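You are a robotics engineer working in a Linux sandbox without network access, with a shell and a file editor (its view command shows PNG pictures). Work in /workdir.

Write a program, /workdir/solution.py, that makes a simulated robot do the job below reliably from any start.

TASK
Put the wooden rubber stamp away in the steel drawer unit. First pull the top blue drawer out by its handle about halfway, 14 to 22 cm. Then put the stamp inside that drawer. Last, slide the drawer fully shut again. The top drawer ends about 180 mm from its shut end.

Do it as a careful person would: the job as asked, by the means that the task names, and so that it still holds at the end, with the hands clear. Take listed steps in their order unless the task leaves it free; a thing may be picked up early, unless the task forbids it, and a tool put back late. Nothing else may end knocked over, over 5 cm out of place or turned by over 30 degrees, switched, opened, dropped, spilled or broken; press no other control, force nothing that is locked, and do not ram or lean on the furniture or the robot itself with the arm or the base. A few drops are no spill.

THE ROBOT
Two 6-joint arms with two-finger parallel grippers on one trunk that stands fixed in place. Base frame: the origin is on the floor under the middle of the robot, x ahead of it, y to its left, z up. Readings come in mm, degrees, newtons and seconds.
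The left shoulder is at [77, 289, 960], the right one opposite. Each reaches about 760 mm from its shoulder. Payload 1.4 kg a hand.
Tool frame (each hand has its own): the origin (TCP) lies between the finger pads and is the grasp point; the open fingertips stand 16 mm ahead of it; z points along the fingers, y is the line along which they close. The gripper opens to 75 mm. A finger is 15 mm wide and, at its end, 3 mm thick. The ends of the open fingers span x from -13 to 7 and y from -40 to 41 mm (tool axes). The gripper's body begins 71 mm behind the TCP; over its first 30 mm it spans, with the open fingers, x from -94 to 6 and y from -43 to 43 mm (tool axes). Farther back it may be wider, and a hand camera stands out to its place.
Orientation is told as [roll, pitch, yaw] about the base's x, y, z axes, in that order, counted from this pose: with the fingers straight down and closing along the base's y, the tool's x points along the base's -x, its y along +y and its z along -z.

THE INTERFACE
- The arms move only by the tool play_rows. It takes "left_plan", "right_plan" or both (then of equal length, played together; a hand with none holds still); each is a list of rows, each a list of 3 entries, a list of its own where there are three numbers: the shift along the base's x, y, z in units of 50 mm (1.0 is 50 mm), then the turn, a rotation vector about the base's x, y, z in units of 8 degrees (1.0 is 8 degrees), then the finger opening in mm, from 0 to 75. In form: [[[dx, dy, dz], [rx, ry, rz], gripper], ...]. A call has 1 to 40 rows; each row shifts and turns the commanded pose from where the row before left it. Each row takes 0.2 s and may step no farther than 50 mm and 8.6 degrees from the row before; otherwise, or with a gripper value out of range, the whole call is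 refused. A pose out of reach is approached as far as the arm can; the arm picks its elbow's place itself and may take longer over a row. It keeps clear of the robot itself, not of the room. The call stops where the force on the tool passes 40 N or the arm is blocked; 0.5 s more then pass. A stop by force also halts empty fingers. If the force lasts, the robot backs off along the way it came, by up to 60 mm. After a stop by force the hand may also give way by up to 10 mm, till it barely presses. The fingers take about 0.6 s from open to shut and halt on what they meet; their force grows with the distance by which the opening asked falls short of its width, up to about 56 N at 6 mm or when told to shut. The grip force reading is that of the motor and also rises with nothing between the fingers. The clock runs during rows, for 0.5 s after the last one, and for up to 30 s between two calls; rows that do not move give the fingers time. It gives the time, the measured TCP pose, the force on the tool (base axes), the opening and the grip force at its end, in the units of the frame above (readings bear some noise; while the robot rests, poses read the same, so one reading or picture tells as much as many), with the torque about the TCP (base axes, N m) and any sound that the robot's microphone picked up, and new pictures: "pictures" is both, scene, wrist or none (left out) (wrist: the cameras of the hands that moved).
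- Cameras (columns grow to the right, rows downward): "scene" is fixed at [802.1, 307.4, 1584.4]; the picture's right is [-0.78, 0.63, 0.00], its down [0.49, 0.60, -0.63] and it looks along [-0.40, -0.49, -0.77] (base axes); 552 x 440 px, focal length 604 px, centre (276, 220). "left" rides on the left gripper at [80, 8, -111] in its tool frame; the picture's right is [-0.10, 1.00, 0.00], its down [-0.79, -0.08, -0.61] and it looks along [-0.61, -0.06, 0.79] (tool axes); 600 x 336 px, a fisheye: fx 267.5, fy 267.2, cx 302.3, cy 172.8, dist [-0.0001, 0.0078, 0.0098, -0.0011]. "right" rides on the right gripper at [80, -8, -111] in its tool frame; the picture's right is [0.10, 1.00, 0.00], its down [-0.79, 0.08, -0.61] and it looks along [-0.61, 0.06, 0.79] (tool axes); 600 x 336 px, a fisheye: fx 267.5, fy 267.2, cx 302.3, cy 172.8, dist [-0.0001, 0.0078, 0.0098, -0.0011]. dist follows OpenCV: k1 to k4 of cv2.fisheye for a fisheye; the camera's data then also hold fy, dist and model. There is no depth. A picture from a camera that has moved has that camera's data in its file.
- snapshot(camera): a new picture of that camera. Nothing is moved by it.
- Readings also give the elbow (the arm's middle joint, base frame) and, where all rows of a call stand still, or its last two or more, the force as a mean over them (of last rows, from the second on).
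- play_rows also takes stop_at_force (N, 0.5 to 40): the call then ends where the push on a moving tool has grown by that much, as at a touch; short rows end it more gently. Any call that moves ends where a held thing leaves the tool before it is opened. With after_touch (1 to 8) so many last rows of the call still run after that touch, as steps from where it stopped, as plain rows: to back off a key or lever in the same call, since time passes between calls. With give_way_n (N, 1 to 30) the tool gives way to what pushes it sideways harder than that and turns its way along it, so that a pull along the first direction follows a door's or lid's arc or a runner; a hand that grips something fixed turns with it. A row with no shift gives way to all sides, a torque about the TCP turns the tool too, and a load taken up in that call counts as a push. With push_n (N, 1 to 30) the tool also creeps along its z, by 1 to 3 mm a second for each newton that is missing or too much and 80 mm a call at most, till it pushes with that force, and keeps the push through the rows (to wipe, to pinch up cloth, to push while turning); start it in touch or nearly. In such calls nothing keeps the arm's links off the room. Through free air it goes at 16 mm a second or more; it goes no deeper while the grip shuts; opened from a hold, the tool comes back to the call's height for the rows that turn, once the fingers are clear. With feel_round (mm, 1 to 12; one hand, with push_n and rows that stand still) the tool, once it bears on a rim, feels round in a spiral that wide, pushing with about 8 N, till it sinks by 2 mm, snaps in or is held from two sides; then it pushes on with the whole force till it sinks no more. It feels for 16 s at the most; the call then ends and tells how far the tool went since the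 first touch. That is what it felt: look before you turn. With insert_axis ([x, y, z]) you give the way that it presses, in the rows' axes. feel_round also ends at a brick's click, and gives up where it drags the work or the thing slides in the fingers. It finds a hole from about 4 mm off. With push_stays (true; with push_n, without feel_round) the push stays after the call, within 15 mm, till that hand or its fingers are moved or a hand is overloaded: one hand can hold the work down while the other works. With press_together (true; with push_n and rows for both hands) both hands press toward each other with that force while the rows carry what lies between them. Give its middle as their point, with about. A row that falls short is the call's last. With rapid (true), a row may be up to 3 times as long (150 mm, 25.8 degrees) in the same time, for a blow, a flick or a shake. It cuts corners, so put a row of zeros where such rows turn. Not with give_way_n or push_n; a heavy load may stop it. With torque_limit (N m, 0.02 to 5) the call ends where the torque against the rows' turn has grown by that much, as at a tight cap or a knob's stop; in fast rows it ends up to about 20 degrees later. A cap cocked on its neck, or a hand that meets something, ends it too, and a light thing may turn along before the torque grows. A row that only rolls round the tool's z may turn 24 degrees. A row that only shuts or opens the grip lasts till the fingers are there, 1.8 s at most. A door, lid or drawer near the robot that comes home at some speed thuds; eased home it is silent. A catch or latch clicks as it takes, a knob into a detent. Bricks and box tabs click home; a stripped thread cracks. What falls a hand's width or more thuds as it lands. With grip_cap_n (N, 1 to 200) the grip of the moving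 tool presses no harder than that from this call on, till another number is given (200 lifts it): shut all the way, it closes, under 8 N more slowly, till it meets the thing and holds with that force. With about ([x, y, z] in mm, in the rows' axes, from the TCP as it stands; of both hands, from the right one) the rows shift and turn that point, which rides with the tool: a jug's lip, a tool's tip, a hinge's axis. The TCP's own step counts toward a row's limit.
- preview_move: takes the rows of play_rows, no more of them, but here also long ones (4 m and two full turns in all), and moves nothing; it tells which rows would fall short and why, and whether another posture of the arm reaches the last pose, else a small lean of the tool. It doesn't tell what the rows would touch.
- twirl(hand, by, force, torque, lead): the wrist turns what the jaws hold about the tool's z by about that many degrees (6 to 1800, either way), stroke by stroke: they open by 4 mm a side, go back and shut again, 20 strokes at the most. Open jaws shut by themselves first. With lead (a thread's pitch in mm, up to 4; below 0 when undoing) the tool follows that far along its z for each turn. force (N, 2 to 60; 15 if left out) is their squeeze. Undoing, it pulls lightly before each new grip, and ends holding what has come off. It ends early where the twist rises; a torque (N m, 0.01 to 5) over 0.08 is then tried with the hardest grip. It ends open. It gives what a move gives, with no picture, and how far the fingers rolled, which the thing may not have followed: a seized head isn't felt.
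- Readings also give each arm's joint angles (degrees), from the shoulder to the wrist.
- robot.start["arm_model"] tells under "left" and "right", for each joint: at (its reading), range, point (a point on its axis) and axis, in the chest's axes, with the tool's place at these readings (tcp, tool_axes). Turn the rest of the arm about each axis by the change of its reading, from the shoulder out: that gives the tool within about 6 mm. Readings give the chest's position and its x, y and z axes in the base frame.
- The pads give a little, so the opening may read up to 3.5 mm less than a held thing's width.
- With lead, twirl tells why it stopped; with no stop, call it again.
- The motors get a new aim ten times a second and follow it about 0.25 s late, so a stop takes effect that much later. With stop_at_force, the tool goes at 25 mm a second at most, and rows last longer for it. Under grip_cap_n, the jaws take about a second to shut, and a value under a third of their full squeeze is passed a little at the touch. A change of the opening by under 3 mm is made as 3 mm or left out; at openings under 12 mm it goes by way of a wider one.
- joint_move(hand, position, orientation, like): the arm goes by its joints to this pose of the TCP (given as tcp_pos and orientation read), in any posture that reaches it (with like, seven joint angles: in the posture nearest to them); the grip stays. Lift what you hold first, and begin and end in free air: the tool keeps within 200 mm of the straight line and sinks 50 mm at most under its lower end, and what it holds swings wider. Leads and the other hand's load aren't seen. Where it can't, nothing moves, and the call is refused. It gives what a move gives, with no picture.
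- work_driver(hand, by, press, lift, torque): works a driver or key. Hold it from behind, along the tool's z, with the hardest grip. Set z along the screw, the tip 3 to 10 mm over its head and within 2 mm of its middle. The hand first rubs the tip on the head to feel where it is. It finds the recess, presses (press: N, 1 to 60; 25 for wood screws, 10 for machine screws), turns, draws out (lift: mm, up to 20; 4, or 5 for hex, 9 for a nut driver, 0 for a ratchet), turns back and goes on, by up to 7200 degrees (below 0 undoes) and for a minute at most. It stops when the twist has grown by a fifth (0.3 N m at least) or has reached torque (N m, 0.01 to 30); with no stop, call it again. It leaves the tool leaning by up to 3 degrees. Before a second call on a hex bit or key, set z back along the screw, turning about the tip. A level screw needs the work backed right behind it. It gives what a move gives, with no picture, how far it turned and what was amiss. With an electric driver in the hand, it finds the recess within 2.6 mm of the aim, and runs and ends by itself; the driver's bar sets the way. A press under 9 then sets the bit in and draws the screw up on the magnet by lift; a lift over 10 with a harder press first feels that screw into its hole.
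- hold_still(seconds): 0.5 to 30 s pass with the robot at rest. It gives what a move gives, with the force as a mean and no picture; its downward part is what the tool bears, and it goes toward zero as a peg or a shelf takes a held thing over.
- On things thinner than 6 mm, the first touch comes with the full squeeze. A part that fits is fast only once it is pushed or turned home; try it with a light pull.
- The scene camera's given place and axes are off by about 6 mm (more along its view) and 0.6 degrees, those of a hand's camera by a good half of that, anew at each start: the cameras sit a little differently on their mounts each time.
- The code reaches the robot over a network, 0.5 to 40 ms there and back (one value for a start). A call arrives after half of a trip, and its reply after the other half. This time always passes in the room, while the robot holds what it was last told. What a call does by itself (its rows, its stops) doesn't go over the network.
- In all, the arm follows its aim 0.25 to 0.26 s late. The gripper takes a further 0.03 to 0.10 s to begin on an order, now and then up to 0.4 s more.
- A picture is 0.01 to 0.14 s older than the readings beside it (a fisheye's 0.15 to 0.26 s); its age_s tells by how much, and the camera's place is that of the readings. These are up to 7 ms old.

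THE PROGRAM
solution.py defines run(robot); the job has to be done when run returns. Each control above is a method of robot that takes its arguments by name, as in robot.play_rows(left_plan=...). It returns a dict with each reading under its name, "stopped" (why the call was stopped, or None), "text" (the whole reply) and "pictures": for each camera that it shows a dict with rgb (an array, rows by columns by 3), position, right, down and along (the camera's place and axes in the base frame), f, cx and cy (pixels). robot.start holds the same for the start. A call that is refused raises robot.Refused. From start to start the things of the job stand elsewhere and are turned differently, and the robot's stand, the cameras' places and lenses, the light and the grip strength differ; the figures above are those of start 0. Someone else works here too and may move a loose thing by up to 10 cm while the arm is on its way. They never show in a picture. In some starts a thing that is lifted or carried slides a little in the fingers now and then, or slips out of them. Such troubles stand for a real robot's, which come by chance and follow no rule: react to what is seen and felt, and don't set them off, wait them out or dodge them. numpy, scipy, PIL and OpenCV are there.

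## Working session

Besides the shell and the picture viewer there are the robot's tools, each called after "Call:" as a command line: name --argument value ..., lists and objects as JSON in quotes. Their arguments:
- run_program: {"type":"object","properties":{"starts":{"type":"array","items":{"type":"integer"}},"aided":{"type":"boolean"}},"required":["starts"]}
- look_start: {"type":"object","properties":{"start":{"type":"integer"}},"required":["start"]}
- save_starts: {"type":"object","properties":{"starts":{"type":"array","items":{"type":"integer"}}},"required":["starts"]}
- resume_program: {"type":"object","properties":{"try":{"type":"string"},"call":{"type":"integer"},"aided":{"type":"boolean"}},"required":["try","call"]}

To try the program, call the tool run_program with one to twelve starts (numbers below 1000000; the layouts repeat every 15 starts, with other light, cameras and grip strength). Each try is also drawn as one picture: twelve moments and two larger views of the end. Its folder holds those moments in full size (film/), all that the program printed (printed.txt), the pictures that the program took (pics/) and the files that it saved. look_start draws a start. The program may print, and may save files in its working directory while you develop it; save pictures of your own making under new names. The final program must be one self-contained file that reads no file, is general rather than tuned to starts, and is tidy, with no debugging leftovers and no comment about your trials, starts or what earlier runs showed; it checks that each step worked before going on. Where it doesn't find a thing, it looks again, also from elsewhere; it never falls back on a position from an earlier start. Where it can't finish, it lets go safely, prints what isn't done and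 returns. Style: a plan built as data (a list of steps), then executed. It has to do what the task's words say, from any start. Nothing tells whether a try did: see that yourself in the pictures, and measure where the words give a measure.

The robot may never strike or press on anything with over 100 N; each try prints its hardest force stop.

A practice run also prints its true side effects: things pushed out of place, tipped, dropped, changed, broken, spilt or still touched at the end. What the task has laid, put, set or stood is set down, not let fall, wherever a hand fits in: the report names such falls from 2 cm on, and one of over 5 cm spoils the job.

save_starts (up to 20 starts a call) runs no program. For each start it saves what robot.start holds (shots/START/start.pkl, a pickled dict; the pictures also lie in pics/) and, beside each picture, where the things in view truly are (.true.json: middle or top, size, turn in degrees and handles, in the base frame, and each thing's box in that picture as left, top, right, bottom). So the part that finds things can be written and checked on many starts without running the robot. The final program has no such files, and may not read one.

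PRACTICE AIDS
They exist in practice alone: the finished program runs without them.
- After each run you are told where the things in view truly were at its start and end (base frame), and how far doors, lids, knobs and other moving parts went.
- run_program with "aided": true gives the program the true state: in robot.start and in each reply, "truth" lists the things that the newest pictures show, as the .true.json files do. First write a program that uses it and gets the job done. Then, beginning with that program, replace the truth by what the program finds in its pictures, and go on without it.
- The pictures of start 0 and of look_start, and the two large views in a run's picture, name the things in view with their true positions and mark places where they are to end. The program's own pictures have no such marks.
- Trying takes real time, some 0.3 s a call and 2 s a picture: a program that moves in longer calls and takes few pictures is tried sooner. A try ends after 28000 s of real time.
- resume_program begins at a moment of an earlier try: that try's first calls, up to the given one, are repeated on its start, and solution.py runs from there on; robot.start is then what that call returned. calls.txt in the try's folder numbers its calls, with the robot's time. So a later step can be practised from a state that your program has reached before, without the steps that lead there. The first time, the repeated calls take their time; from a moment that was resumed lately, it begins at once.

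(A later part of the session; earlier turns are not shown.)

```bash
cd /workdir && cat src/i_cell.py src/h_hand.py
```

```text
# ---------------------------------------------------------------- what is known of the workplace

class Cell:
    """The robot, its hands and all that has been seen so far."""

    def __init__(self, robot):
        self.robot, self.reading = robot, robot.start
        self.unit = None
        self.opening = 0.0
        self.scene_camera = None
        self.stamp = None
        self.clutter, self.floor = Clutter(), DrawerFloor()
        self.hands = [Hand(self, name) for name in HANDS]
        self.lenses = {name: View(robot.start, name) for name in HANDS}
        self.worker = None

    def partner(self, hand):
        return self.hands[1 - self.hands.index(hand)]

    def employ(self, hand):
        """Clears the way for one hand."""
        self.partner(hand).park()
        self.worker = hand

    def view(self, camera):
        return View({**self.reading, "pictures": self.robot.snapshot(camera=camera)["pictures"]}, camera)

    def furniture(self, opening):
        """The unit with its open drawer, and the room beside it, where other furniture may stand."""
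        beside = [box((SLAB_BACK, -80), sides, (0, 800)) for sides in ((-900, -330), (330, 900))]
        return unit_boxes(opening) + beside + (well_walls(opening) + [well_floor(opening)] if opening > 30 else [])

    def obstacles(self):
        """What a travelling hand keeps clear of; the stamp may be anywhere on the top till it is put away."""
        handle = box((FRONT_U + self.opening, BAR_RADIUS + self.opening), (-87, 87), (BAR_Z - 6, BAR_Z + 6))
        boxes = self.furniture(self.opening) + self.clutter.boxes() + [handle]
        if not (self.stamp and self.stamp.in_drawer):
            height = self.stamp.pose(STAMP_POINTS)[:, 2].max() if self.stamp else TOP_Z + np.ptp(STAMP_POINTS[:, 2])
            boxes.append(box((SLAB_BACK, SLAB_FRONT - 15), (-SLAB_HALF, SLAB_HALF), (TOP_Z, height)))
        return boxes

    def look(self, hand, slide=0.0, enough=Match.places_camera):
        """Takes a picture with a hand and corrects its pose by the unit's edges.

        Gives the view, the camera's pose in the unit's frame, and whether the match was `enough`.
        With `slide`, the drawer may be about that far from where it is believed.
        """
        hand.play([], rest=1)
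        view = self.view(hand.name)
        near = hand.seen_at is not None and np.all(np.less(hand.seen_at.apart(view.tool), (130, 25)))
        guess, fit = hand.pose() @ view.mount, UnitFit(view)
        shift, degrees, tries = (4, 1.5, 3) if near else (8, 3, 6)
        match = fit.solve(guess, self.opening, shift, degrees, slide, tries)
        if slide and not enough(match):
            match = fit.solve(guess, fit.scan(match.camera), shift, degrees, 8.0, tries)
        if not enough(match) or not hand.learn(view, match.camera):
            return view, guess, False
        self.clutter.add(view, match.camera)
        self.opening = match.opening if slide else self.opening
        return view, match.camera, True

    def look_for_stamp(self):
        """Looks with the fixed camera; gives the sighting, or None."""
        view = self.view("scene")
        sighting = find_stamp(view, self.scene_camera, self.opening)
        return sighting if sighting and sighting.share_seen > 0.8 and sighting.overlap > 0.68 else None


class Hand:
    """One arm: its commanded pose, how far its readings are off, and its moves."""

    def __init__(self, cell, name):
        self.cell, self.name = cell, name
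        self.arm = Arm(cell.reading, name)
        self.command = self.read()
        self.width = float(np.clip(cell.reading[name + "_width"], 0, OPEN))
        self.shift, self.twist = np.zeros(3), np.eye(3)
        self.seen_at = None
        self.held, self.trail = None, []
        self.parked = False

    def read(self):
        return tool_pose(self.cell.reading, self.name)

    def gap(self):
        return self.cell.reading[self.name + "_width"]

    def pose(self):
        """Where the tool really is, in the unit's frame."""
        read = self.read()
        return self.cell.unit.inverse() @ Pose(read.p + self.shift, self.twist @ read.R)

    def as_read(self, places, axes):
        """What the readings would be with the tool at these poses of the unit's frame."""
        return self.cell.unit(places) - self.shift, self.twist.T @ self.cell.unit.R @ axes

    def aim(self, pose):
        return Pose(*self.as_read(pose.p, pose.R))

    def learn(self, view, camera):
        """Takes the readings' error from the camera's pose in the unit's frame, unless it is too large to be true."""
        real = self.cell.unit @ camera @ view.mount.inverse()
        if np.any(np.greater(real.apart(view.tool), (35, 11))):
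            return False
        self.shift, self.twist, self.seen_at = real.p - view.tool.p, real.R @ view.tool.R.T, view.tool
        return True

    def angles(self):
        return self.arm.solve(self.command.p, self.command.R)[0]

    def spheres(self, angles, width):
        """The centres of the arm's spheres as the readings would have them, their real centres, and their radii."""
        places, axes, links, link_radii = self.arm.forward(angles)
        parts, part_radii = gripper_spheres(width, self.held)
        levers = np.concatenate([links - places[..., None, :], np.einsum("...ij,kj->...ki", axes, parts)], -2)
        read = places[..., None, :] + levers
        levers *= 220 / np.maximum(np.linalg.norm(levers, axis=-1, keepdims=True), 220)   # the twist arises in the wrist
        real = read + self.shift + levers @ (self.twist - np.eye(3)).T
        return read.astype(np.float32), real.astype(np.float32), np.r_[link_radii, part_radii]

    def margins(self, angles, width, boxes, room=15.0, other=True):
        """For each limit or obstacle and each set of joint angles, the clearance as a share of a comfortable one."""
        read, real, radii = self.spheres(angles, width)
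        stand = np.minimum(stand_distance(read), stand_distance(real))
        shares = [self.arm.slack(angles) / 10, ((stand - radii).min(-1) - STAND_GAP) / 12]
        real = self.cell.unit.inverse()(real).astype(np.float32)
        shares += [(box_distance(real, *part) - radii).min(-1) / room for part in boxes]
        if other:
            partner = self.cell.partner(self)
            centres, _, partner_radii = partner.spheres(partner.angles(), partner.width)
            gaps = cdist(read.reshape(-1, 3), centres) - partner_radii
            shares.append(((gaps.min(-1).reshape(read.shape[:-1]) - radii).min(-1) - ARM_GAP) / 20)
        return np.array(shares)

    def pose_margins(self, places, axes, width, boxes, room=15.0):
        """The least margin of each tool pose in the unit's frame, with the other arm taken as out of the way."""
        places, axes = self.as_read(places, axes)
        angles, slack = self.arm.solve(places, axes)
        margins = np.minimum(slack / 10, 0)
        margins[slack > 0] = self.margins(angles[slack > 0], width, boxes, room, other=False).min(0)
        return margins

    def play(self, poses, width=None, rest=0, **options):
        """Plays commanded poses as rows; gives why the call was stopped, or None."""
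        self.width = self.width if width is None else float(width)
        self.parked = False
        way = [self.command, *poses]
        way += way[-1:] * rest
        while len(way) > 1:
            legs = list(zip(way[:40], way[1:]))
            rows = [[((end.p - start.p) / 50).tolist(), (np.degrees(turn_between(start.R, end.R)) / 8).tolist(), self.width]
                    for start, end in legs]
            reply = self.cell.reading = self.cell.robot.play_rows(**{self.name + "_plan": rows}, **options)
            if reply["stopped"]:
                self.command = self.read()
                return reply["stopped"]
            short = re.search(r"out of reach.*?row (\d+)(?:.*?short by ([\d.]+) mm and ([\d.]+) degrees)?", reply["text"])
            if short:
                start, end = legs[int(short[1]) - 1]
                missed = np.array(short.groups("inf")[1:], float) / np.maximum(start.apart(end), 1e-3)
                self.command = end.toward(start, min(missed.max(), 1))
                return OUT_OF_REACH
            way = way[len(legs):]
            self.command = way[0]
        return None

    def line(self, goal, step, **options):
        """A straight move of the commanded pose, at most `step` mm a row, eased at both ends."""
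        distance, degrees = self.command.apart(goal)
        return self.play([self.command.toward(goal, share) for share in eased(max(distance / step, degrees / 6))],
                         **options)

    def move(self, pose, step=15, **options):
        """A straight move through free air to a pose of the unit's frame."""
        self.check(self.line(self.aim(pose), step, **options))

    def trace(self, poses, step):
        """A move along poses of the unit's frame, the first of which is where the hand is."""
        way = [self.command] + [self.aim(pose) for pose in poses[1:]]
        run = np.cumsum([0] + [max(np.divide(a.apart(b), (step, 6))) + 1e-6 for a, b in zip(way, way[1:])])
        marks = np.interp(eased(run[-1]) * run[-1], run, np.arange(len(way)))
        legs = np.minimum(marks.astype(int), len(way) - 2)
        return self.play([way[leg].toward(way[leg + 1], mark - leg) for leg, mark in zip(legs, marks)])

    def check(self, stopped):
        """After a move through free air: fails if the hand was stopped or is far from its command."""
        distance, degrees = self.read().apart(self.command)
        if stopped or distance > 22 or degrees > 6:
            self.command = self.read()
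            raise Failure(f"the {self.name} hand didn't get there ({stopped or 'it fell short'})")

    def settle(self, pose, tolerance):
        """Leads the soft joints on until the readings put the tool at a pose of the unit's frame."""
        goal = self.aim(pose)
        for _ in range(4):
            read = self.read()
            distance, degrees = read.apart(goal)
            if distance < tolerance and degrees < 2:
                return
            lead = self.command.p - read.p - 0.2 * (goal.p - read.p) * (distance < 12)
            lead *= min(1, 11 / (np.linalg.norm(lead) + 1e-9))
            self.check(self.line(Pose(goal.p + lead, goal.R), 14))

    def grip(self, width, **options):
        self.play([], width, rest=2, **options)

    def relax(self):
        """Takes the command back to where the tool is, so that the arm bears no load."""
        self.line(self.read(), 10)

    def route(self, goal, boxes, width):
        """The corners, in joint space, of a short and clear way to the joint angles `goal`."""
        start, random = self.angles(), np.random.default_rng(0)
        ends = self.margins(np.array([start, goal]), width, boxes, TRANSIT_ROOM).T[..., None, None] - 0.05
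        best = start + np.array([[0], [0.2], [0.8], [1]]) * (goal - start)
        shares = np.linspace(0, 1, 14)[:, None]
        for scatter in (0, 5, 12, 25, 40, 15, 8, 4, 2):
            noise = np.radians(scatter) * random.normal(size=(130 if scatter else 1, 4, 6))
            noise[:, 2] = random.choice((0, 0.7), (len(noise), 1)) * noise[:, 1] + 0.7 * noise[:, 2]
            noise[0] = noise[:, 0] = noise[:, 3] = 0
            corners = best + noise * random.choice((0, 1, 1), noise.shape)
            legs = np.diff(corners, axis=1)
            ways = (corners[:, :3, None] + shares * legs[:, :, None]).reshape(len(corners), -1, 6)
            needed = np.minimum(ends[0] + 3 * np.linalg.norm(ways - start, axis=-1),
                                ends[1] + 3 * np.linalg.norm(ways - goal, axis=-1))
            lack = np.maximum(np.minimum(needed, 1) - self.margins(ways, width, boxes, TRANSIT_ROOM), 0).max(0)
            index = (lack.max(1) + lack.mean(1) + 0.12 * np.linalg.norm(legs, axis=-1).sum(1)).argmin()
            best = corners[index]
            if not scatter and not lack.any():
                break
        if lack[index].max() > 0.5:
            raise Failure(f"no clear way for the {self.name} hand")
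        return best

    def travel(self, goal, width):
        """Goes round everything to a pose given as the readings would have it; slowly where room is short."""
        angles, slack = self.arm.solve(goal.p, goal.R)
        if slack < 0:
            raise Failure(f"the {self.name} hand can't reach its goal")
        boxes, narrow = self.cell.obstacles(), min(width, self.width)
        corners = self.route(angles, boxes, narrow)
        dense = np.vstack([np.linspace(a, b, 30, endpoint=False) for a, b in zip(corners, corners[1:])] + [angles])
        places, axes = self.arm.forward(dense)[:2]
        turns = Rotation.from_matrix(axes[1:] @ axes[:-1].transpose(0, 2, 1)).magnitude()
        rows = np.max([np.linalg.norm(np.diff(places, axis=0), axis=1) / 32, np.degrees(turns) / 7,
                       np.degrees(np.abs(np.diff(dense, axis=0))).max(1) / 8], 0)
        care = np.clip(3 - 1.4 * self.margins(dense[1:], narrow, boxes, TRANSIT_ROOM).min(0), 1, 2.5)
        run = np.r_[0, np.cumsum(rows * care + 1e-6)]
        way = np.stack([np.interp(eased(run[-1]) * run[-1], run, joint) for joint in dense.T], -1)
        self.check(self.play([Pose(*pose) for pose in zip(*self.arm.forward(way)[:2])], narrow))
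        if width > narrow + 3:
            self.grip(width)

    def park(self):
        """Goes up and out to its own side."""
        if not self.parked:
            options = np.radians([(np.sign(self.arm.base[1]) * heading, shoulder, elbow, 70, 0, 0) for heading in
                                  (30, 45, 15, 60) for shoulder, elbow in ((0, 95), (-15, 95), (-20, 85))])
            margins = self.margins(options, self.width, self.cell.obstacles(), 40.0).min(0)
            self.travel(Pose(*self.arm.forward(options[np.minimum(margins, 1).argmax()])[:2]), self.width)
            self.parked = True
```

```bash
cd /workdir && cat src/a_head.py src/b_view.py src/c_unit.py
```

```text
"""Put the rubber stamp away in the top drawer of the steel drawer unit.

Lengths are in mm. The unit's frame has its origin on the floor under the middle of the shut
handles; u points out of the drawer fronts, v to the right of one who faces them, z up.
"""
import collections
import itertools
import re

import cv2
import numpy as np
from scipy.optimize import least_squares
from scipy.spatial.distance import cdist
from scipy.spatial.transform import Rotation

HANDS = ("left", "right")
EX, EY, EZ = np.eye(3)
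TOOL_DOWN = np.diag([-1.0, 1.0, -1.0])

# The drawer unit.
TOP_Z, SLAB_Z = 745.0, 725.0
SLAB_FRONT, SLAB_BACK, SLAB_HALF = -33.5, -556.0, 225.0
FRONT_U, PANEL_BACK, FRONT_HALF = -36.0, -53.0, 218.0
PANEL_TOP, PANEL_BOTTOM, FRONTS_BOTTOM = 716.0, 528.0, 80.0
BAR_Z, MID_BAR_Z, LOW_BAR_Z = 632.0, 435.0, 212.0
BAR_HALF, BAR_RADIUS = 80.5, 6.0
LABEL_Z, MID_LABEL_Z, LOW_LABEL_Z = 688.0, 495.0, 289.0
LABEL_HALF_V, LABEL_HALF_Z = 41.0, 12.2
FLOOR_Z, WELL_RIM_Z, WELL_HALF, WELL_FRONT, WELL_BACK = 545.0, 650.0, 186.0, -62.0, -436.0

KNOB_RADIUS = 16.0      # of the stamp

# Finger openings.
OPEN, AROUND_BAR, ROUND_KNOB, OFF_KNOB, SHUT = 75.0, 34.0, 66.0, 50.0, 0.0

PULL = 180.0            # how far the drawer is to come out
PULL_RANGE = (144.0, 214.0)
STAND_GAP, ARM_GAP = 6.0, 22.0          # the least distance of an arm from the stand, and from the other arm
TRANSIT_ROOM = 28.0     # clearance on the way between two pieces of work
HOOKED = AROUND_BAR / 2 - BAR_RADIUS    # from the bar to the TCP when one finger pulls
STRETCH = 5.0           # the readings run this far ahead of a hand that moves the drawer
WRIST_YIELD = 3.5       # degrees by which the wrist gives way to the drawer's drag
STALL_YIELD = 6.0       # the same at the shut drawer
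PUSHING = 15.0          # the same when the shut fingers push
PUSHED_AT = 4.0         # the same, as the readings have it while they push
HOVER = 75.0            # the hand looks from this far before it takes the stamp
CARRY_ABOVE = 25.0      # the stamp is carried this far above the unit's top
KNOB_IN_TOOL = np.array([-3.0, 0.0, -5.0])
OUT_OF_REACH = "out of reach"


class Failure(Exception):
    """A step can't be finished."""


# ---------------------------------------------------------------- geometry

def turn(vector):
    return Rotation.from_rotvec(vector).as_matrix()


def turn_deg(axis, degrees):
    return turn(np.radians(degrees) * axis)


def turn_between(start, end):
    """The rotation vector that takes the axes `start` to the axes `end`."""
    return Rotation.from_matrix(end @ start.T).as_rotvec()


def unit(vectors):
    return vectors / (np.linalg.norm(vectors, axis=-1, keepdims=True) + 1e-12)


class Pose:
    """A place with its axes (as columns); `a @ b` chains poses, `a(points)` maps points."""

    def __init__(self, place=(0.0, 0.0, 0.0), axes=np.eye(3)):
        self.p, self.R = np.array(place, float), np.array(axes, float)

    def __call__(self, points):
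        return np.asarray(points, float) @ self.R.T + self.p

    def __matmul__(self, other):
        return Pose(self(other.p), self.R @ other.R)

    def inverse(self):
        return Pose(-self.R.T @ self.p, self.R.T)

    def shifted(self, shift):
        return Pose(self.p + shift, self.R)

    def nudged(self, step, pivot):
        """Turned about `pivot` by step[3:6] and shifted by step[:3]."""
        rotation = turn(step[3:6])
        return Pose(rotation @ (self.p - pivot) + pivot + step[:3], rotation @ self.R)

    def toward(self, other, share):
        return Pose(self.p + share * (other.p - self.p), turn(share * turn_between(self.R, other.R)) @ self.R)

    def apart(self, other):
        """The distance (mm) and the angle (degrees) to another pose."""
        return np.linalg.norm(other.p - self.p), np.degrees(np.linalg.norm(turn_between(self.R, other.R)))


def floor_pose(x, y, yaw):
    return Pose((x, y, 0.0), turn(yaw * EZ))


def ray_box(origin, rays, low, high):
    """Where each ray enters a box (inf for a miss), and the axis of the face that it enters."""
    rays = np.where(np.abs(rays) < 1e-7, 1e-7, rays)
    first, second = (low - origin) / rays, (high - origin) / rays
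    near = np.minimum(first, second)
    enter, leave = near.max(-1), np.maximum(first, second).min(-1)
    return np.where((enter < leave) & (enter > 0), enter, np.inf), near.argmax(-1)


def box_distance(points, low, high):
    """How far points are from a box; below 0 inside it."""
    gaps = [np.maximum(float(low[i]) - points[..., i], points[..., i] - float(high[i])) for i in range(3)]
    return np.sqrt(sum(np.maximum(gap, 0) ** 2 for gap in gaps)) + np.minimum(np.max(gaps, 0), 0)


def box(u, v, z):
    return np.array([u[0], v[0], z[0]], float), np.array([u[1], v[1], z[1]], float)


def unit_boxes(opening):
    """The body, the top slab, the top drawer's front panel and the lower panels."""
    wide = (-FRONT_HALF, FRONT_HALF)
    return [box((SLAB_BACK, PANEL_BACK), wide, (0, SLAB_Z)),
            box((SLAB_BACK, SLAB_FRONT), (-SLAB_HALF, SLAB_HALF), (SLAB_Z, TOP_Z)),
            box((PANEL_BACK + opening, FRONT_U + opening), wide, (PANEL_BOTTOM, PANEL_TOP)),
            box((PANEL_BACK, FRONT_U), wide, (FRONTS_BOTTOM, PANEL_BOTTOM))]


def well_walls(opening):
    """The side walls of the top drawer."""
    return [box((WELL_BACK + opening, WELL_FRONT + opening), sides, (FLOOR_Z, WELL_RIM_Z))
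            for sides in ((-WELL_HALF - 8, -WELL_HALF), (WELL_HALF, WELL_HALF + 8))]


def well_floor(opening):
    return box((WELL_BACK + opening, PANEL_BACK + opening), (-WELL_HALF - 8, WELL_HALF + 8), (PANEL_BOTTOM, FLOOR_Z))


PLATFORM = box((-97, 163), (-430, 430), (798, 859))
STAND = [PLATFORM, box((-70, 70), (-70, 70), (0, 800)), box((-90, 0), (-40, 40), (850, 1600))]


def stand_distance(points):
    """How far points of the base frame are from the robot's own platform, column and mast."""
    return np.min([box_distance(points, *part) for part in STAND], 0)


def behind_platform(origin, rays):
    return np.isfinite(ray_box(origin, rays, PLATFORM[0] - 8, PLATFORM[1] + 8)[0])


def tool_pose(reading, hand):
    axes = Rotation.from_euler("xyz", reading[hand + "_orientation"], degrees=True).as_matrix()
    return Pose(reading[hand + "_tcp_pos"], axes @ TOOL_DOWN)


# ---------------------------------------------------------------- pictures

def sample(image, pixels):
    """Bilinear values of an image at pixels of any shape (..., 2)."""
    flat = pixels.reshape(-1, 2).astype(np.float32)
    count = len(flat)
    padded = np.zeros((-(-max(count, 1) // 512) * 512, 2), np.float32)
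    padded[:count] = flat
    values = cv2.remap(image, padded.reshape(-1, 512, 2), None, cv2.INTER_LINEAR)
    return values.reshape(len(padded), -1)[:count].reshape(pixels.shape[:-1] + image.shape[2:])


def hand_outline(width):
    """Convex parts of the gripper, as corners in the tool frame."""
    section = [(7, 0, 17), (-13, 0, 17), (7, 4, 17), (-13, 4, 17), (10, 0, -70), (10, 26, -70), (10, 26, -54),
               (-92, 0, -70), (-92, 0, -54), (-92, 26, -70), (-92, 26, -54)]
    fingers = [np.array([(x, side * (width / 2 + y), z) for x, y, z in section]) for side in (1, -1)]
    rails = [np.array(list(itertools.product((-94, 10), (y, y + 25), (-60, -125)))) for y in range(-50, 50, 25)]
    return fingers + rails


class View:
    """A picture with its lens, its colour maps and the pixels that show the room."""

    def __init__(self, reading, camera):
        picture = reading["pictures"][camera]
        self.name = camera
        self.focal = np.array([picture["f"], picture.get("fy", picture["f"])])
        self.centre = np.array([picture["cx"], picture["cy"]])
        self.dist = picture["dist"] if picture.get("model") == "fisheye" else None
        axes = np.array([picture["right"], picture["down"], picture["along"]], float).T
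        self.camera = Pose(picture["position"], Rotation.from_matrix(axes).as_matrix())
        self.rgb = self._balanced(np.asarray(picture["rgb"], np.float32))
        self.usable = np.ones(self.rgb.shape[:2], np.uint8)
        self.pixel_grid = np.dstack(np.indices(self.usable.shape)[::-1])
        self.tool = self.mount = None
        if camera in HANDS:
            self.tool = tool_pose(reading, camera)
            self.mount = self.tool.inverse() @ self.camera
            self._mask_hand(reading[camera + "_width"])
        self.usable[behind_platform(self.camera.p, self.rays(self.pixel_grid) @ self.camera.R.T)] = 0
        red, green, blue = cv2.split(np.log(cv2.GaussianBlur(self.rgb, (0, 0), 0.7) + 8))
        self.light = np.log(self.rgb.mean(2) + 8)
        self.blue_red, self.blue_green, self.green_red = blue - red, blue - green, green - red

    @staticmethod
    def _balanced(rgb):
        """The picture without the colour cast of its bright, nearly grey parts."""
        pixels = rgb[::3, ::3].reshape(-1, 3)
        grey = pixels[(pixels.min(1) > 80) & (pixels.max(1) < 250) & (pixels.min(1) > 0.82 * pixels.max(1))]
        if len(grey) < 300:
            return rgb
        grey = grey[grey.sum(1) >= np.percentile(grey.sum(1), 60)]
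        cast = np.median(grey / grey.mean(1, keepdims=True), 0)
        return rgb / cast.astype(np.float32)

    def _mask_hand(self, width):
        to_camera = self.mount.inverse()
        for corners in hand_outline(width):
            pixels = self.project(to_camera(corners))
            cv2.fillConvexPoly(self.usable, cv2.convexHull(np.round(pixels).astype(np.int32)), 0)
        self.usable[np.linalg.norm(self.pixel_grid - self.centre, axis=-1) > 1.07 * self.focal[0]] = 0
        self.usable = cv2.erode(self.usable, np.ones((9, 9), np.uint8))

    def _stretch(self, angle):
        return 1 + sum(k * angle ** (2 * n + 2) for n, k in enumerate(self.dist))

    def project(self, points):
        """Pixels of points given in the camera's axes."""
        if self.dist is None:
            return self.centre + self.focal * points[..., :2] / np.maximum(points[..., 2:], 1e-3)
        radius = np.hypot(points[..., 0], points[..., 1]) + 1e-9
        angle = np.minimum(np.arctan2(radius, points[..., 2]), 1.6)
        return self.centre + self.focal * points[..., :2] * (angle * self._stretch(angle) / radius)[..., None]

    def rays(self, pixels):
        """Unit rays, in the camera's axes, through pixels."""
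        flat = (np.asarray(pixels, float) - self.centre) / self.focal
        if self.dist is None:
            return unit(np.concatenate([flat, np.ones_like(flat[..., :1])], -1))
        radius = np.linalg.norm(flat, axis=-1, keepdims=True) + 1e-9
        angle = radius
        for _ in range(4):
            angle = radius / self._stretch(angle)
        return np.concatenate([flat / radius * np.sin(angle), np.cos(angle)], -1)

    def pixels(self, camera, points):
        """Pixels of points given in the frame in which the camera has the pose `camera`."""
        return self.project((points - camera.p) @ camera.R)

    def shows(self, pixels):
        return sample(self.usable, pixels) > 0


# ---------------------------------------------------------------- finding the drawer unit

LIGHT, BLUE, STEEL = range(3)


def unit_edges():
    """The unit's visible edges: (from, to, inner side, colour map, seen face, unseen face, moves)."""
    none, edges = np.zeros(3), []

    def rectangle(middle, one, two, face, kind, moves):
        for across, along in ((one, two), (-one, two), (two, one), (-two, one)):
            edges.append((middle + across - along, middle + across + along, -unit(across), kind, face, none, moves))

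    def outline(corners, moves, skipped):
        middle, half = (corners[0] + corners[1]) / 2, (corners[1] - corners[0]) / 2
        for seen, unseen in itertools.permutations((EX, -EX, EY, -EY, EZ, -EZ), 2):
            if seen @ unseen == 0 and not any(max(seen @ face, unseen @ face) > 0 for face in skipped):
                at, along = middle + (seen + unseen) * half, np.cross(seen, unseen) * half
                edges.append((at - along, at + along, -unseen, BLUE, seen, unseen, moves))

    rectangle(np.array([(SLAB_FRONT + SLAB_BACK) / 2, 0, TOP_Z]), EX * (SLAB_FRONT - SLAB_BACK) / 2,
              EY * SLAB_HALF, EZ, LIGHT, False)
    lip = np.array([SLAB_FRONT, 0, SLAB_Z])
    edges.append((lip - EY * FRONT_HALF, lip + EY * FRONT_HALF, EZ, LIGHT, EX, none, False))
    rim = np.array([FRONT_U, 0, PANEL_TOP])
    edges.append((rim - EY * FRONT_HALF, rim + EY * FRONT_HALF, -EX, LIGHT, unit(EX), -EZ, True))
    outline(unit_boxes(0)[2], True, [-EZ])
    outline(unit_boxes(0)[3], False, [EZ])
    for label_z, bar_z in ((LABEL_Z, BAR_Z), (MID_LABEL_Z, MID_BAR_Z), (LOW_LABEL_Z, LOW_BAR_Z)):
        moves = bar_z == BAR_Z
        rectangle(np.array([FRONT_U, 0, label_z]), EY * LABEL_HALF_V, EZ * LABEL_HALF_Z, EX, LIGHT, moves)
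        bars = [((0, 12 - BAR_HALF, bar_z), (0, BAR_HALF - 12, bar_z))]
        bars += [((FRONT_U + 6, v, bar_z), (-12, v, bar_z)) for v in (-BAR_HALF, BAR_HALF)]
        for ends in np.array(bars, float):
            edges += [(*ends, none, STEEL, none, none, moves), (*ends[::-1], none, STEEL, none, none, moves)]
    return edges


class EdgePoints:
    """Points along the unit's edges that a view shows, with their pixels and inward normals."""

    def __init__(self, view, camera, opening, spacing):
        parts = []
        for start, end, inner, kind, seen, unseen, moves in unit_edges():
            if moves and kind == LIGHT and unseen.any() and opening < 40:
                continue
            start, end = start + EX * opening * moves, end + EX * opening * moves
            sight = unit(camera.p - (start + end) / 2)
            if (seen.any() and sight @ seen < 0.04) or (unseen.any() and sight @ unseen > 0):
                continue
            length = np.linalg.norm(end - start)
            shares = (np.arange(60) + 0.5) / 60
            line = start + shares[:, None] * (end - start)
            pixels = view.pixels(camera, line)
            run = np.r_[0, np.cumsum(np.minimum(np.linalg.norm(np.diff(pixels, axis=0), axis=1), 60))]
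            count = int(np.clip(run[-1] / spacing, 2, 60))
            points = start + np.interp((np.arange(count) + 0.5) / count * run[-1], run, shares)[:, None] * (end - start)
            along = np.tile((end - start) / length, (count, 1))
            inward = np.tile(inner, (count, 1))
            if kind == STEEL:
                inward = unit(np.cross(along, points - camera.p))
                points = points - BAR_RADIUS * inward
            parts.append(np.c_[points, along, inward, np.full(count, kind), np.full(count, moves)])
        table = np.vstack(parts) if parts else np.zeros((0, 11))
        points = table[:, :3]
        pixels = view.pixels(camera, points)
        keep = view.shows(pixels) & ((points - camera.p) @ camera.R[:, 2] > 10)
        for low, high in unit_boxes(opening) + well_walls(opening) + [well_floor(opening)]:
            keep &= ray_box(camera.p, points - camera.p, low + 0.5, high - 0.5)[0] > 1
        table = table[keep]
        self.points, self.pixels = points[keep], pixels[keep]
        self.kind, self.moves = table[:, 9].astype(int), table[:, 10] > 0
        along = unit(view.pixels(camera, self.points + table[:, 3:6]) - self.pixels)
        inward = view.pixels(camera, self.points + table[:, 6:9]) - self.pixels
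        across = along[:, ::-1] * (1, -1)
        self.normals = across * np.sign((across * inward).sum(1))[:, None]


class Match(collections.namedtuple("Match", "camera opening fitting moves")):
    """A fit's result: for each edge point, how well it fits (0 to 1) and whether it is on the top drawer."""

    def score(self, points=slice(None)):
        """The number of points that fit, times their share."""
        return self.fitting[points].sum() ** 2 / max(len(self.fitting[points]), 1)

    def share(self, points=slice(None)):
        return self.fitting[points].sum() / max(len(self.fitting[points]), 1)

    def places_camera(self):
        return self.score() > 18 and self.share() > 0.4

    def _shows(self, points):
        return self.score(points) > 3 and self.share(points) > 0.25

    def shows_drawer(self):
        return self.places_camera() and self._shows(self.moves)

    def measures_opening(self):
        return self.shows_drawer() and self._shows(~self.moves)


class UnitFit:
    """Fits the camera's pose in the unit's frame, and the drawer's opening, to the edges in a view."""

    def __init__(self, view):
        self.view = view
        self.maps = np.dstack([view.light / 0.35, np.clip(view.blue_green, -0.1, 0.35) / 0.25,
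                               -np.clip(view.green_red + 0.5 * view.blue_green, 0, 0.6) / 0.25])
        self.slopes = {}

    def _slopes(self, blur):
        """Column and row slopes of each map, scaled so that a clear step gives about one."""
        if blur not in self.slopes:
            smooth = cv2.GaussianBlur(self.maps, (0, 0), blur) * (2.5 * (blur ** 2 + 1) ** 0.5)
            inside = cv2.erode(self.view.usable, np.ones((3, 3), np.uint8))[..., None]
            self.slopes[blur] = [cv2.Sobel(smooth, cv2.CV_32F, *order, scale=1 / 8) * inside
                                 for order in ((1, 0), (0, 1))]
        return self.slopes[blur]

    def _response(self, edges, pixels, blur):
        """How clearly the expected step shows at pixels (..., points, 2)."""
        index = np.arange(len(edges.kind))
        across, down = (sample(slope, pixels)[..., index, edges.kind] for slope in self._slopes(blur))
        normal_x, normal_y = edges.normals.T
        return across * normal_x + down * normal_y - 0.5 * np.abs(across * normal_y - down * normal_x)

    def _pivot(self, camera):
        return camera.p if self.view.mount is None else (camera @ self.view.mount.inverse()).p

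    def _shifted_pixels(self, edges, camera, steps):
        """Pixels of the edge points for each of many steps of (shift, turn, opening)."""
        pivot, turns = self._pivot(camera), turn(steps[:, 3:6])
        places = turns @ (camera.p - pivot) + pivot + steps[:, :3]
        points = edges.points + (steps[:, 6:] * edges.moves)[..., None] * EX
        return self.view.project((points - places[:, None]) @ (turns @ camera.R))

    def _offset(self, camera, opening, guess):
        return np.r_[self._pivot(camera) - self._pivot(guess[0]), turn_between(guess[0].R, camera.R), opening - guess[1]]

    def search(self, guess, spread, seed):
        """A random search that narrows in on the best match, from blurred maps to sharp ones."""
        random = np.random.default_rng(seed)
        camera, opening = guess
        scatter = np.diag(spread ** 2)
        for blur in (7, 7, 5, 5, 3, 3, 2, 2)[2 * (seed % 3):]:
            edges = EdgePoints(self.view, camera, opening, 12)
            if len(edges.kind) < 10:
                break
            steps = random.multivariate_normal(np.zeros(7), scatter, 700)
            steps[0] = 0
            match = np.tanh(np.maximum(self._response(edges, self._shifted_pixels(edges, camera, steps), blur), 0))
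            stray = (((steps + self._offset(camera, opening, guess)) / spread) ** 2).sum(1)
            best = steps[np.argsort(0.002 * stray - match.mean(1))[:25]]
            step = best[:8].mean(0)
            scatter = 0.75 * np.cov(best.T) + 0.15 * scatter
            camera, opening = camera.nudged(step, self._pivot(camera)), opening + step[6]
        return camera, opening

    def matches(self, edges, reach):
        """For each edge point, how far along its normal the picture's edge lies, and how clear it is."""
        offsets = np.arange(-reach, reach + 0.25, 0.5)
        response = self._response(edges, edges.pixels + offsets[:, None, None] * edges.normals, 1)
        best = (np.tanh(response / 2) * np.exp(-0.5 * (offsets[:, None] / reach) ** 2)).argmax(0)
        index = np.arange(len(best))
        for _ in range(3):
            near = np.clip(best + np.array([[0], [-1], [1]]), 0, len(offsets) - 1)
            best = near[response[near, index].argmax(0), index]
        clear = np.clip((response[best, index] - 0.15) / 0.45, 0, 1) * (np.abs(offsets[best]) < reach)
        return offsets[best], clear

    def polish(self, camera, opening, guess, spread):
        """Least squares on the nearest edges."""
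        probes = np.diag([0.5, 0.5, 0.5, 0.002, 0.002, 0.002, 0.5])
        for reach in (6, 5, 4, 3, 3, 3):
            edges = EdgePoints(self.view, camera, opening, 6)
            if len(edges.kind) < 10:
                return Match(camera, opening, 0.0 * edges.kind, edges.moves)
            offsets, clear = self.matches(edges, reach)
            moved = self._shifted_pixels(edges, camera, probes) - edges.pixels
            slopes = (moved * edges.normals).sum(-1).T / np.diag(probes)
            step = np.zeros(7)
            for _ in range(4):
                weights = 0.3 * clear / (1 + ((offsets - slopes @ step) / (reach / 3)) ** 2) ** 2
                system = (slopes.T * weights) @ slopes + np.diag(spread ** -2.0)
                pull = slopes.T @ (weights * offsets) - self._offset(camera, opening, guess) / spread ** 2
                step = np.linalg.solve(system, pull)
            camera, opening = camera.nudged(step, self._pivot(camera)), opening + step[6]
        return Match(camera, opening, clear * np.exp(-0.5 * ((offsets - slopes @ step) / 1.2) ** 2), edges.moves)

    def scan(self, camera):
        """The opening at which the top drawer's edges show best from this camera pose."""
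        def clearness(opening):
            edges = EdgePoints(self.view, camera, opening, 12)
            return np.tanh(np.maximum(self._response(edges, edges.pixels, 2), 0)) @ edges.moves

        return max(np.arange(0, 280, 4.0), key=clearness)

    def solve(self, camera, opening, shift, degrees, slide, tries=3):
        """The best fit near a guess that may be off by about `shift`, `degrees` and `slide`."""
        guess, spread = (camera, opening), np.r_[[shift] * 3, [np.radians(degrees)] * 3, max(slide, 0.01)]
        starts = [guess] + [self.search(guess, spread, seed) for seed in range(tries)]
        return max((self.polish(*start, guess, spread) for start in starts), key=Match.score)
```

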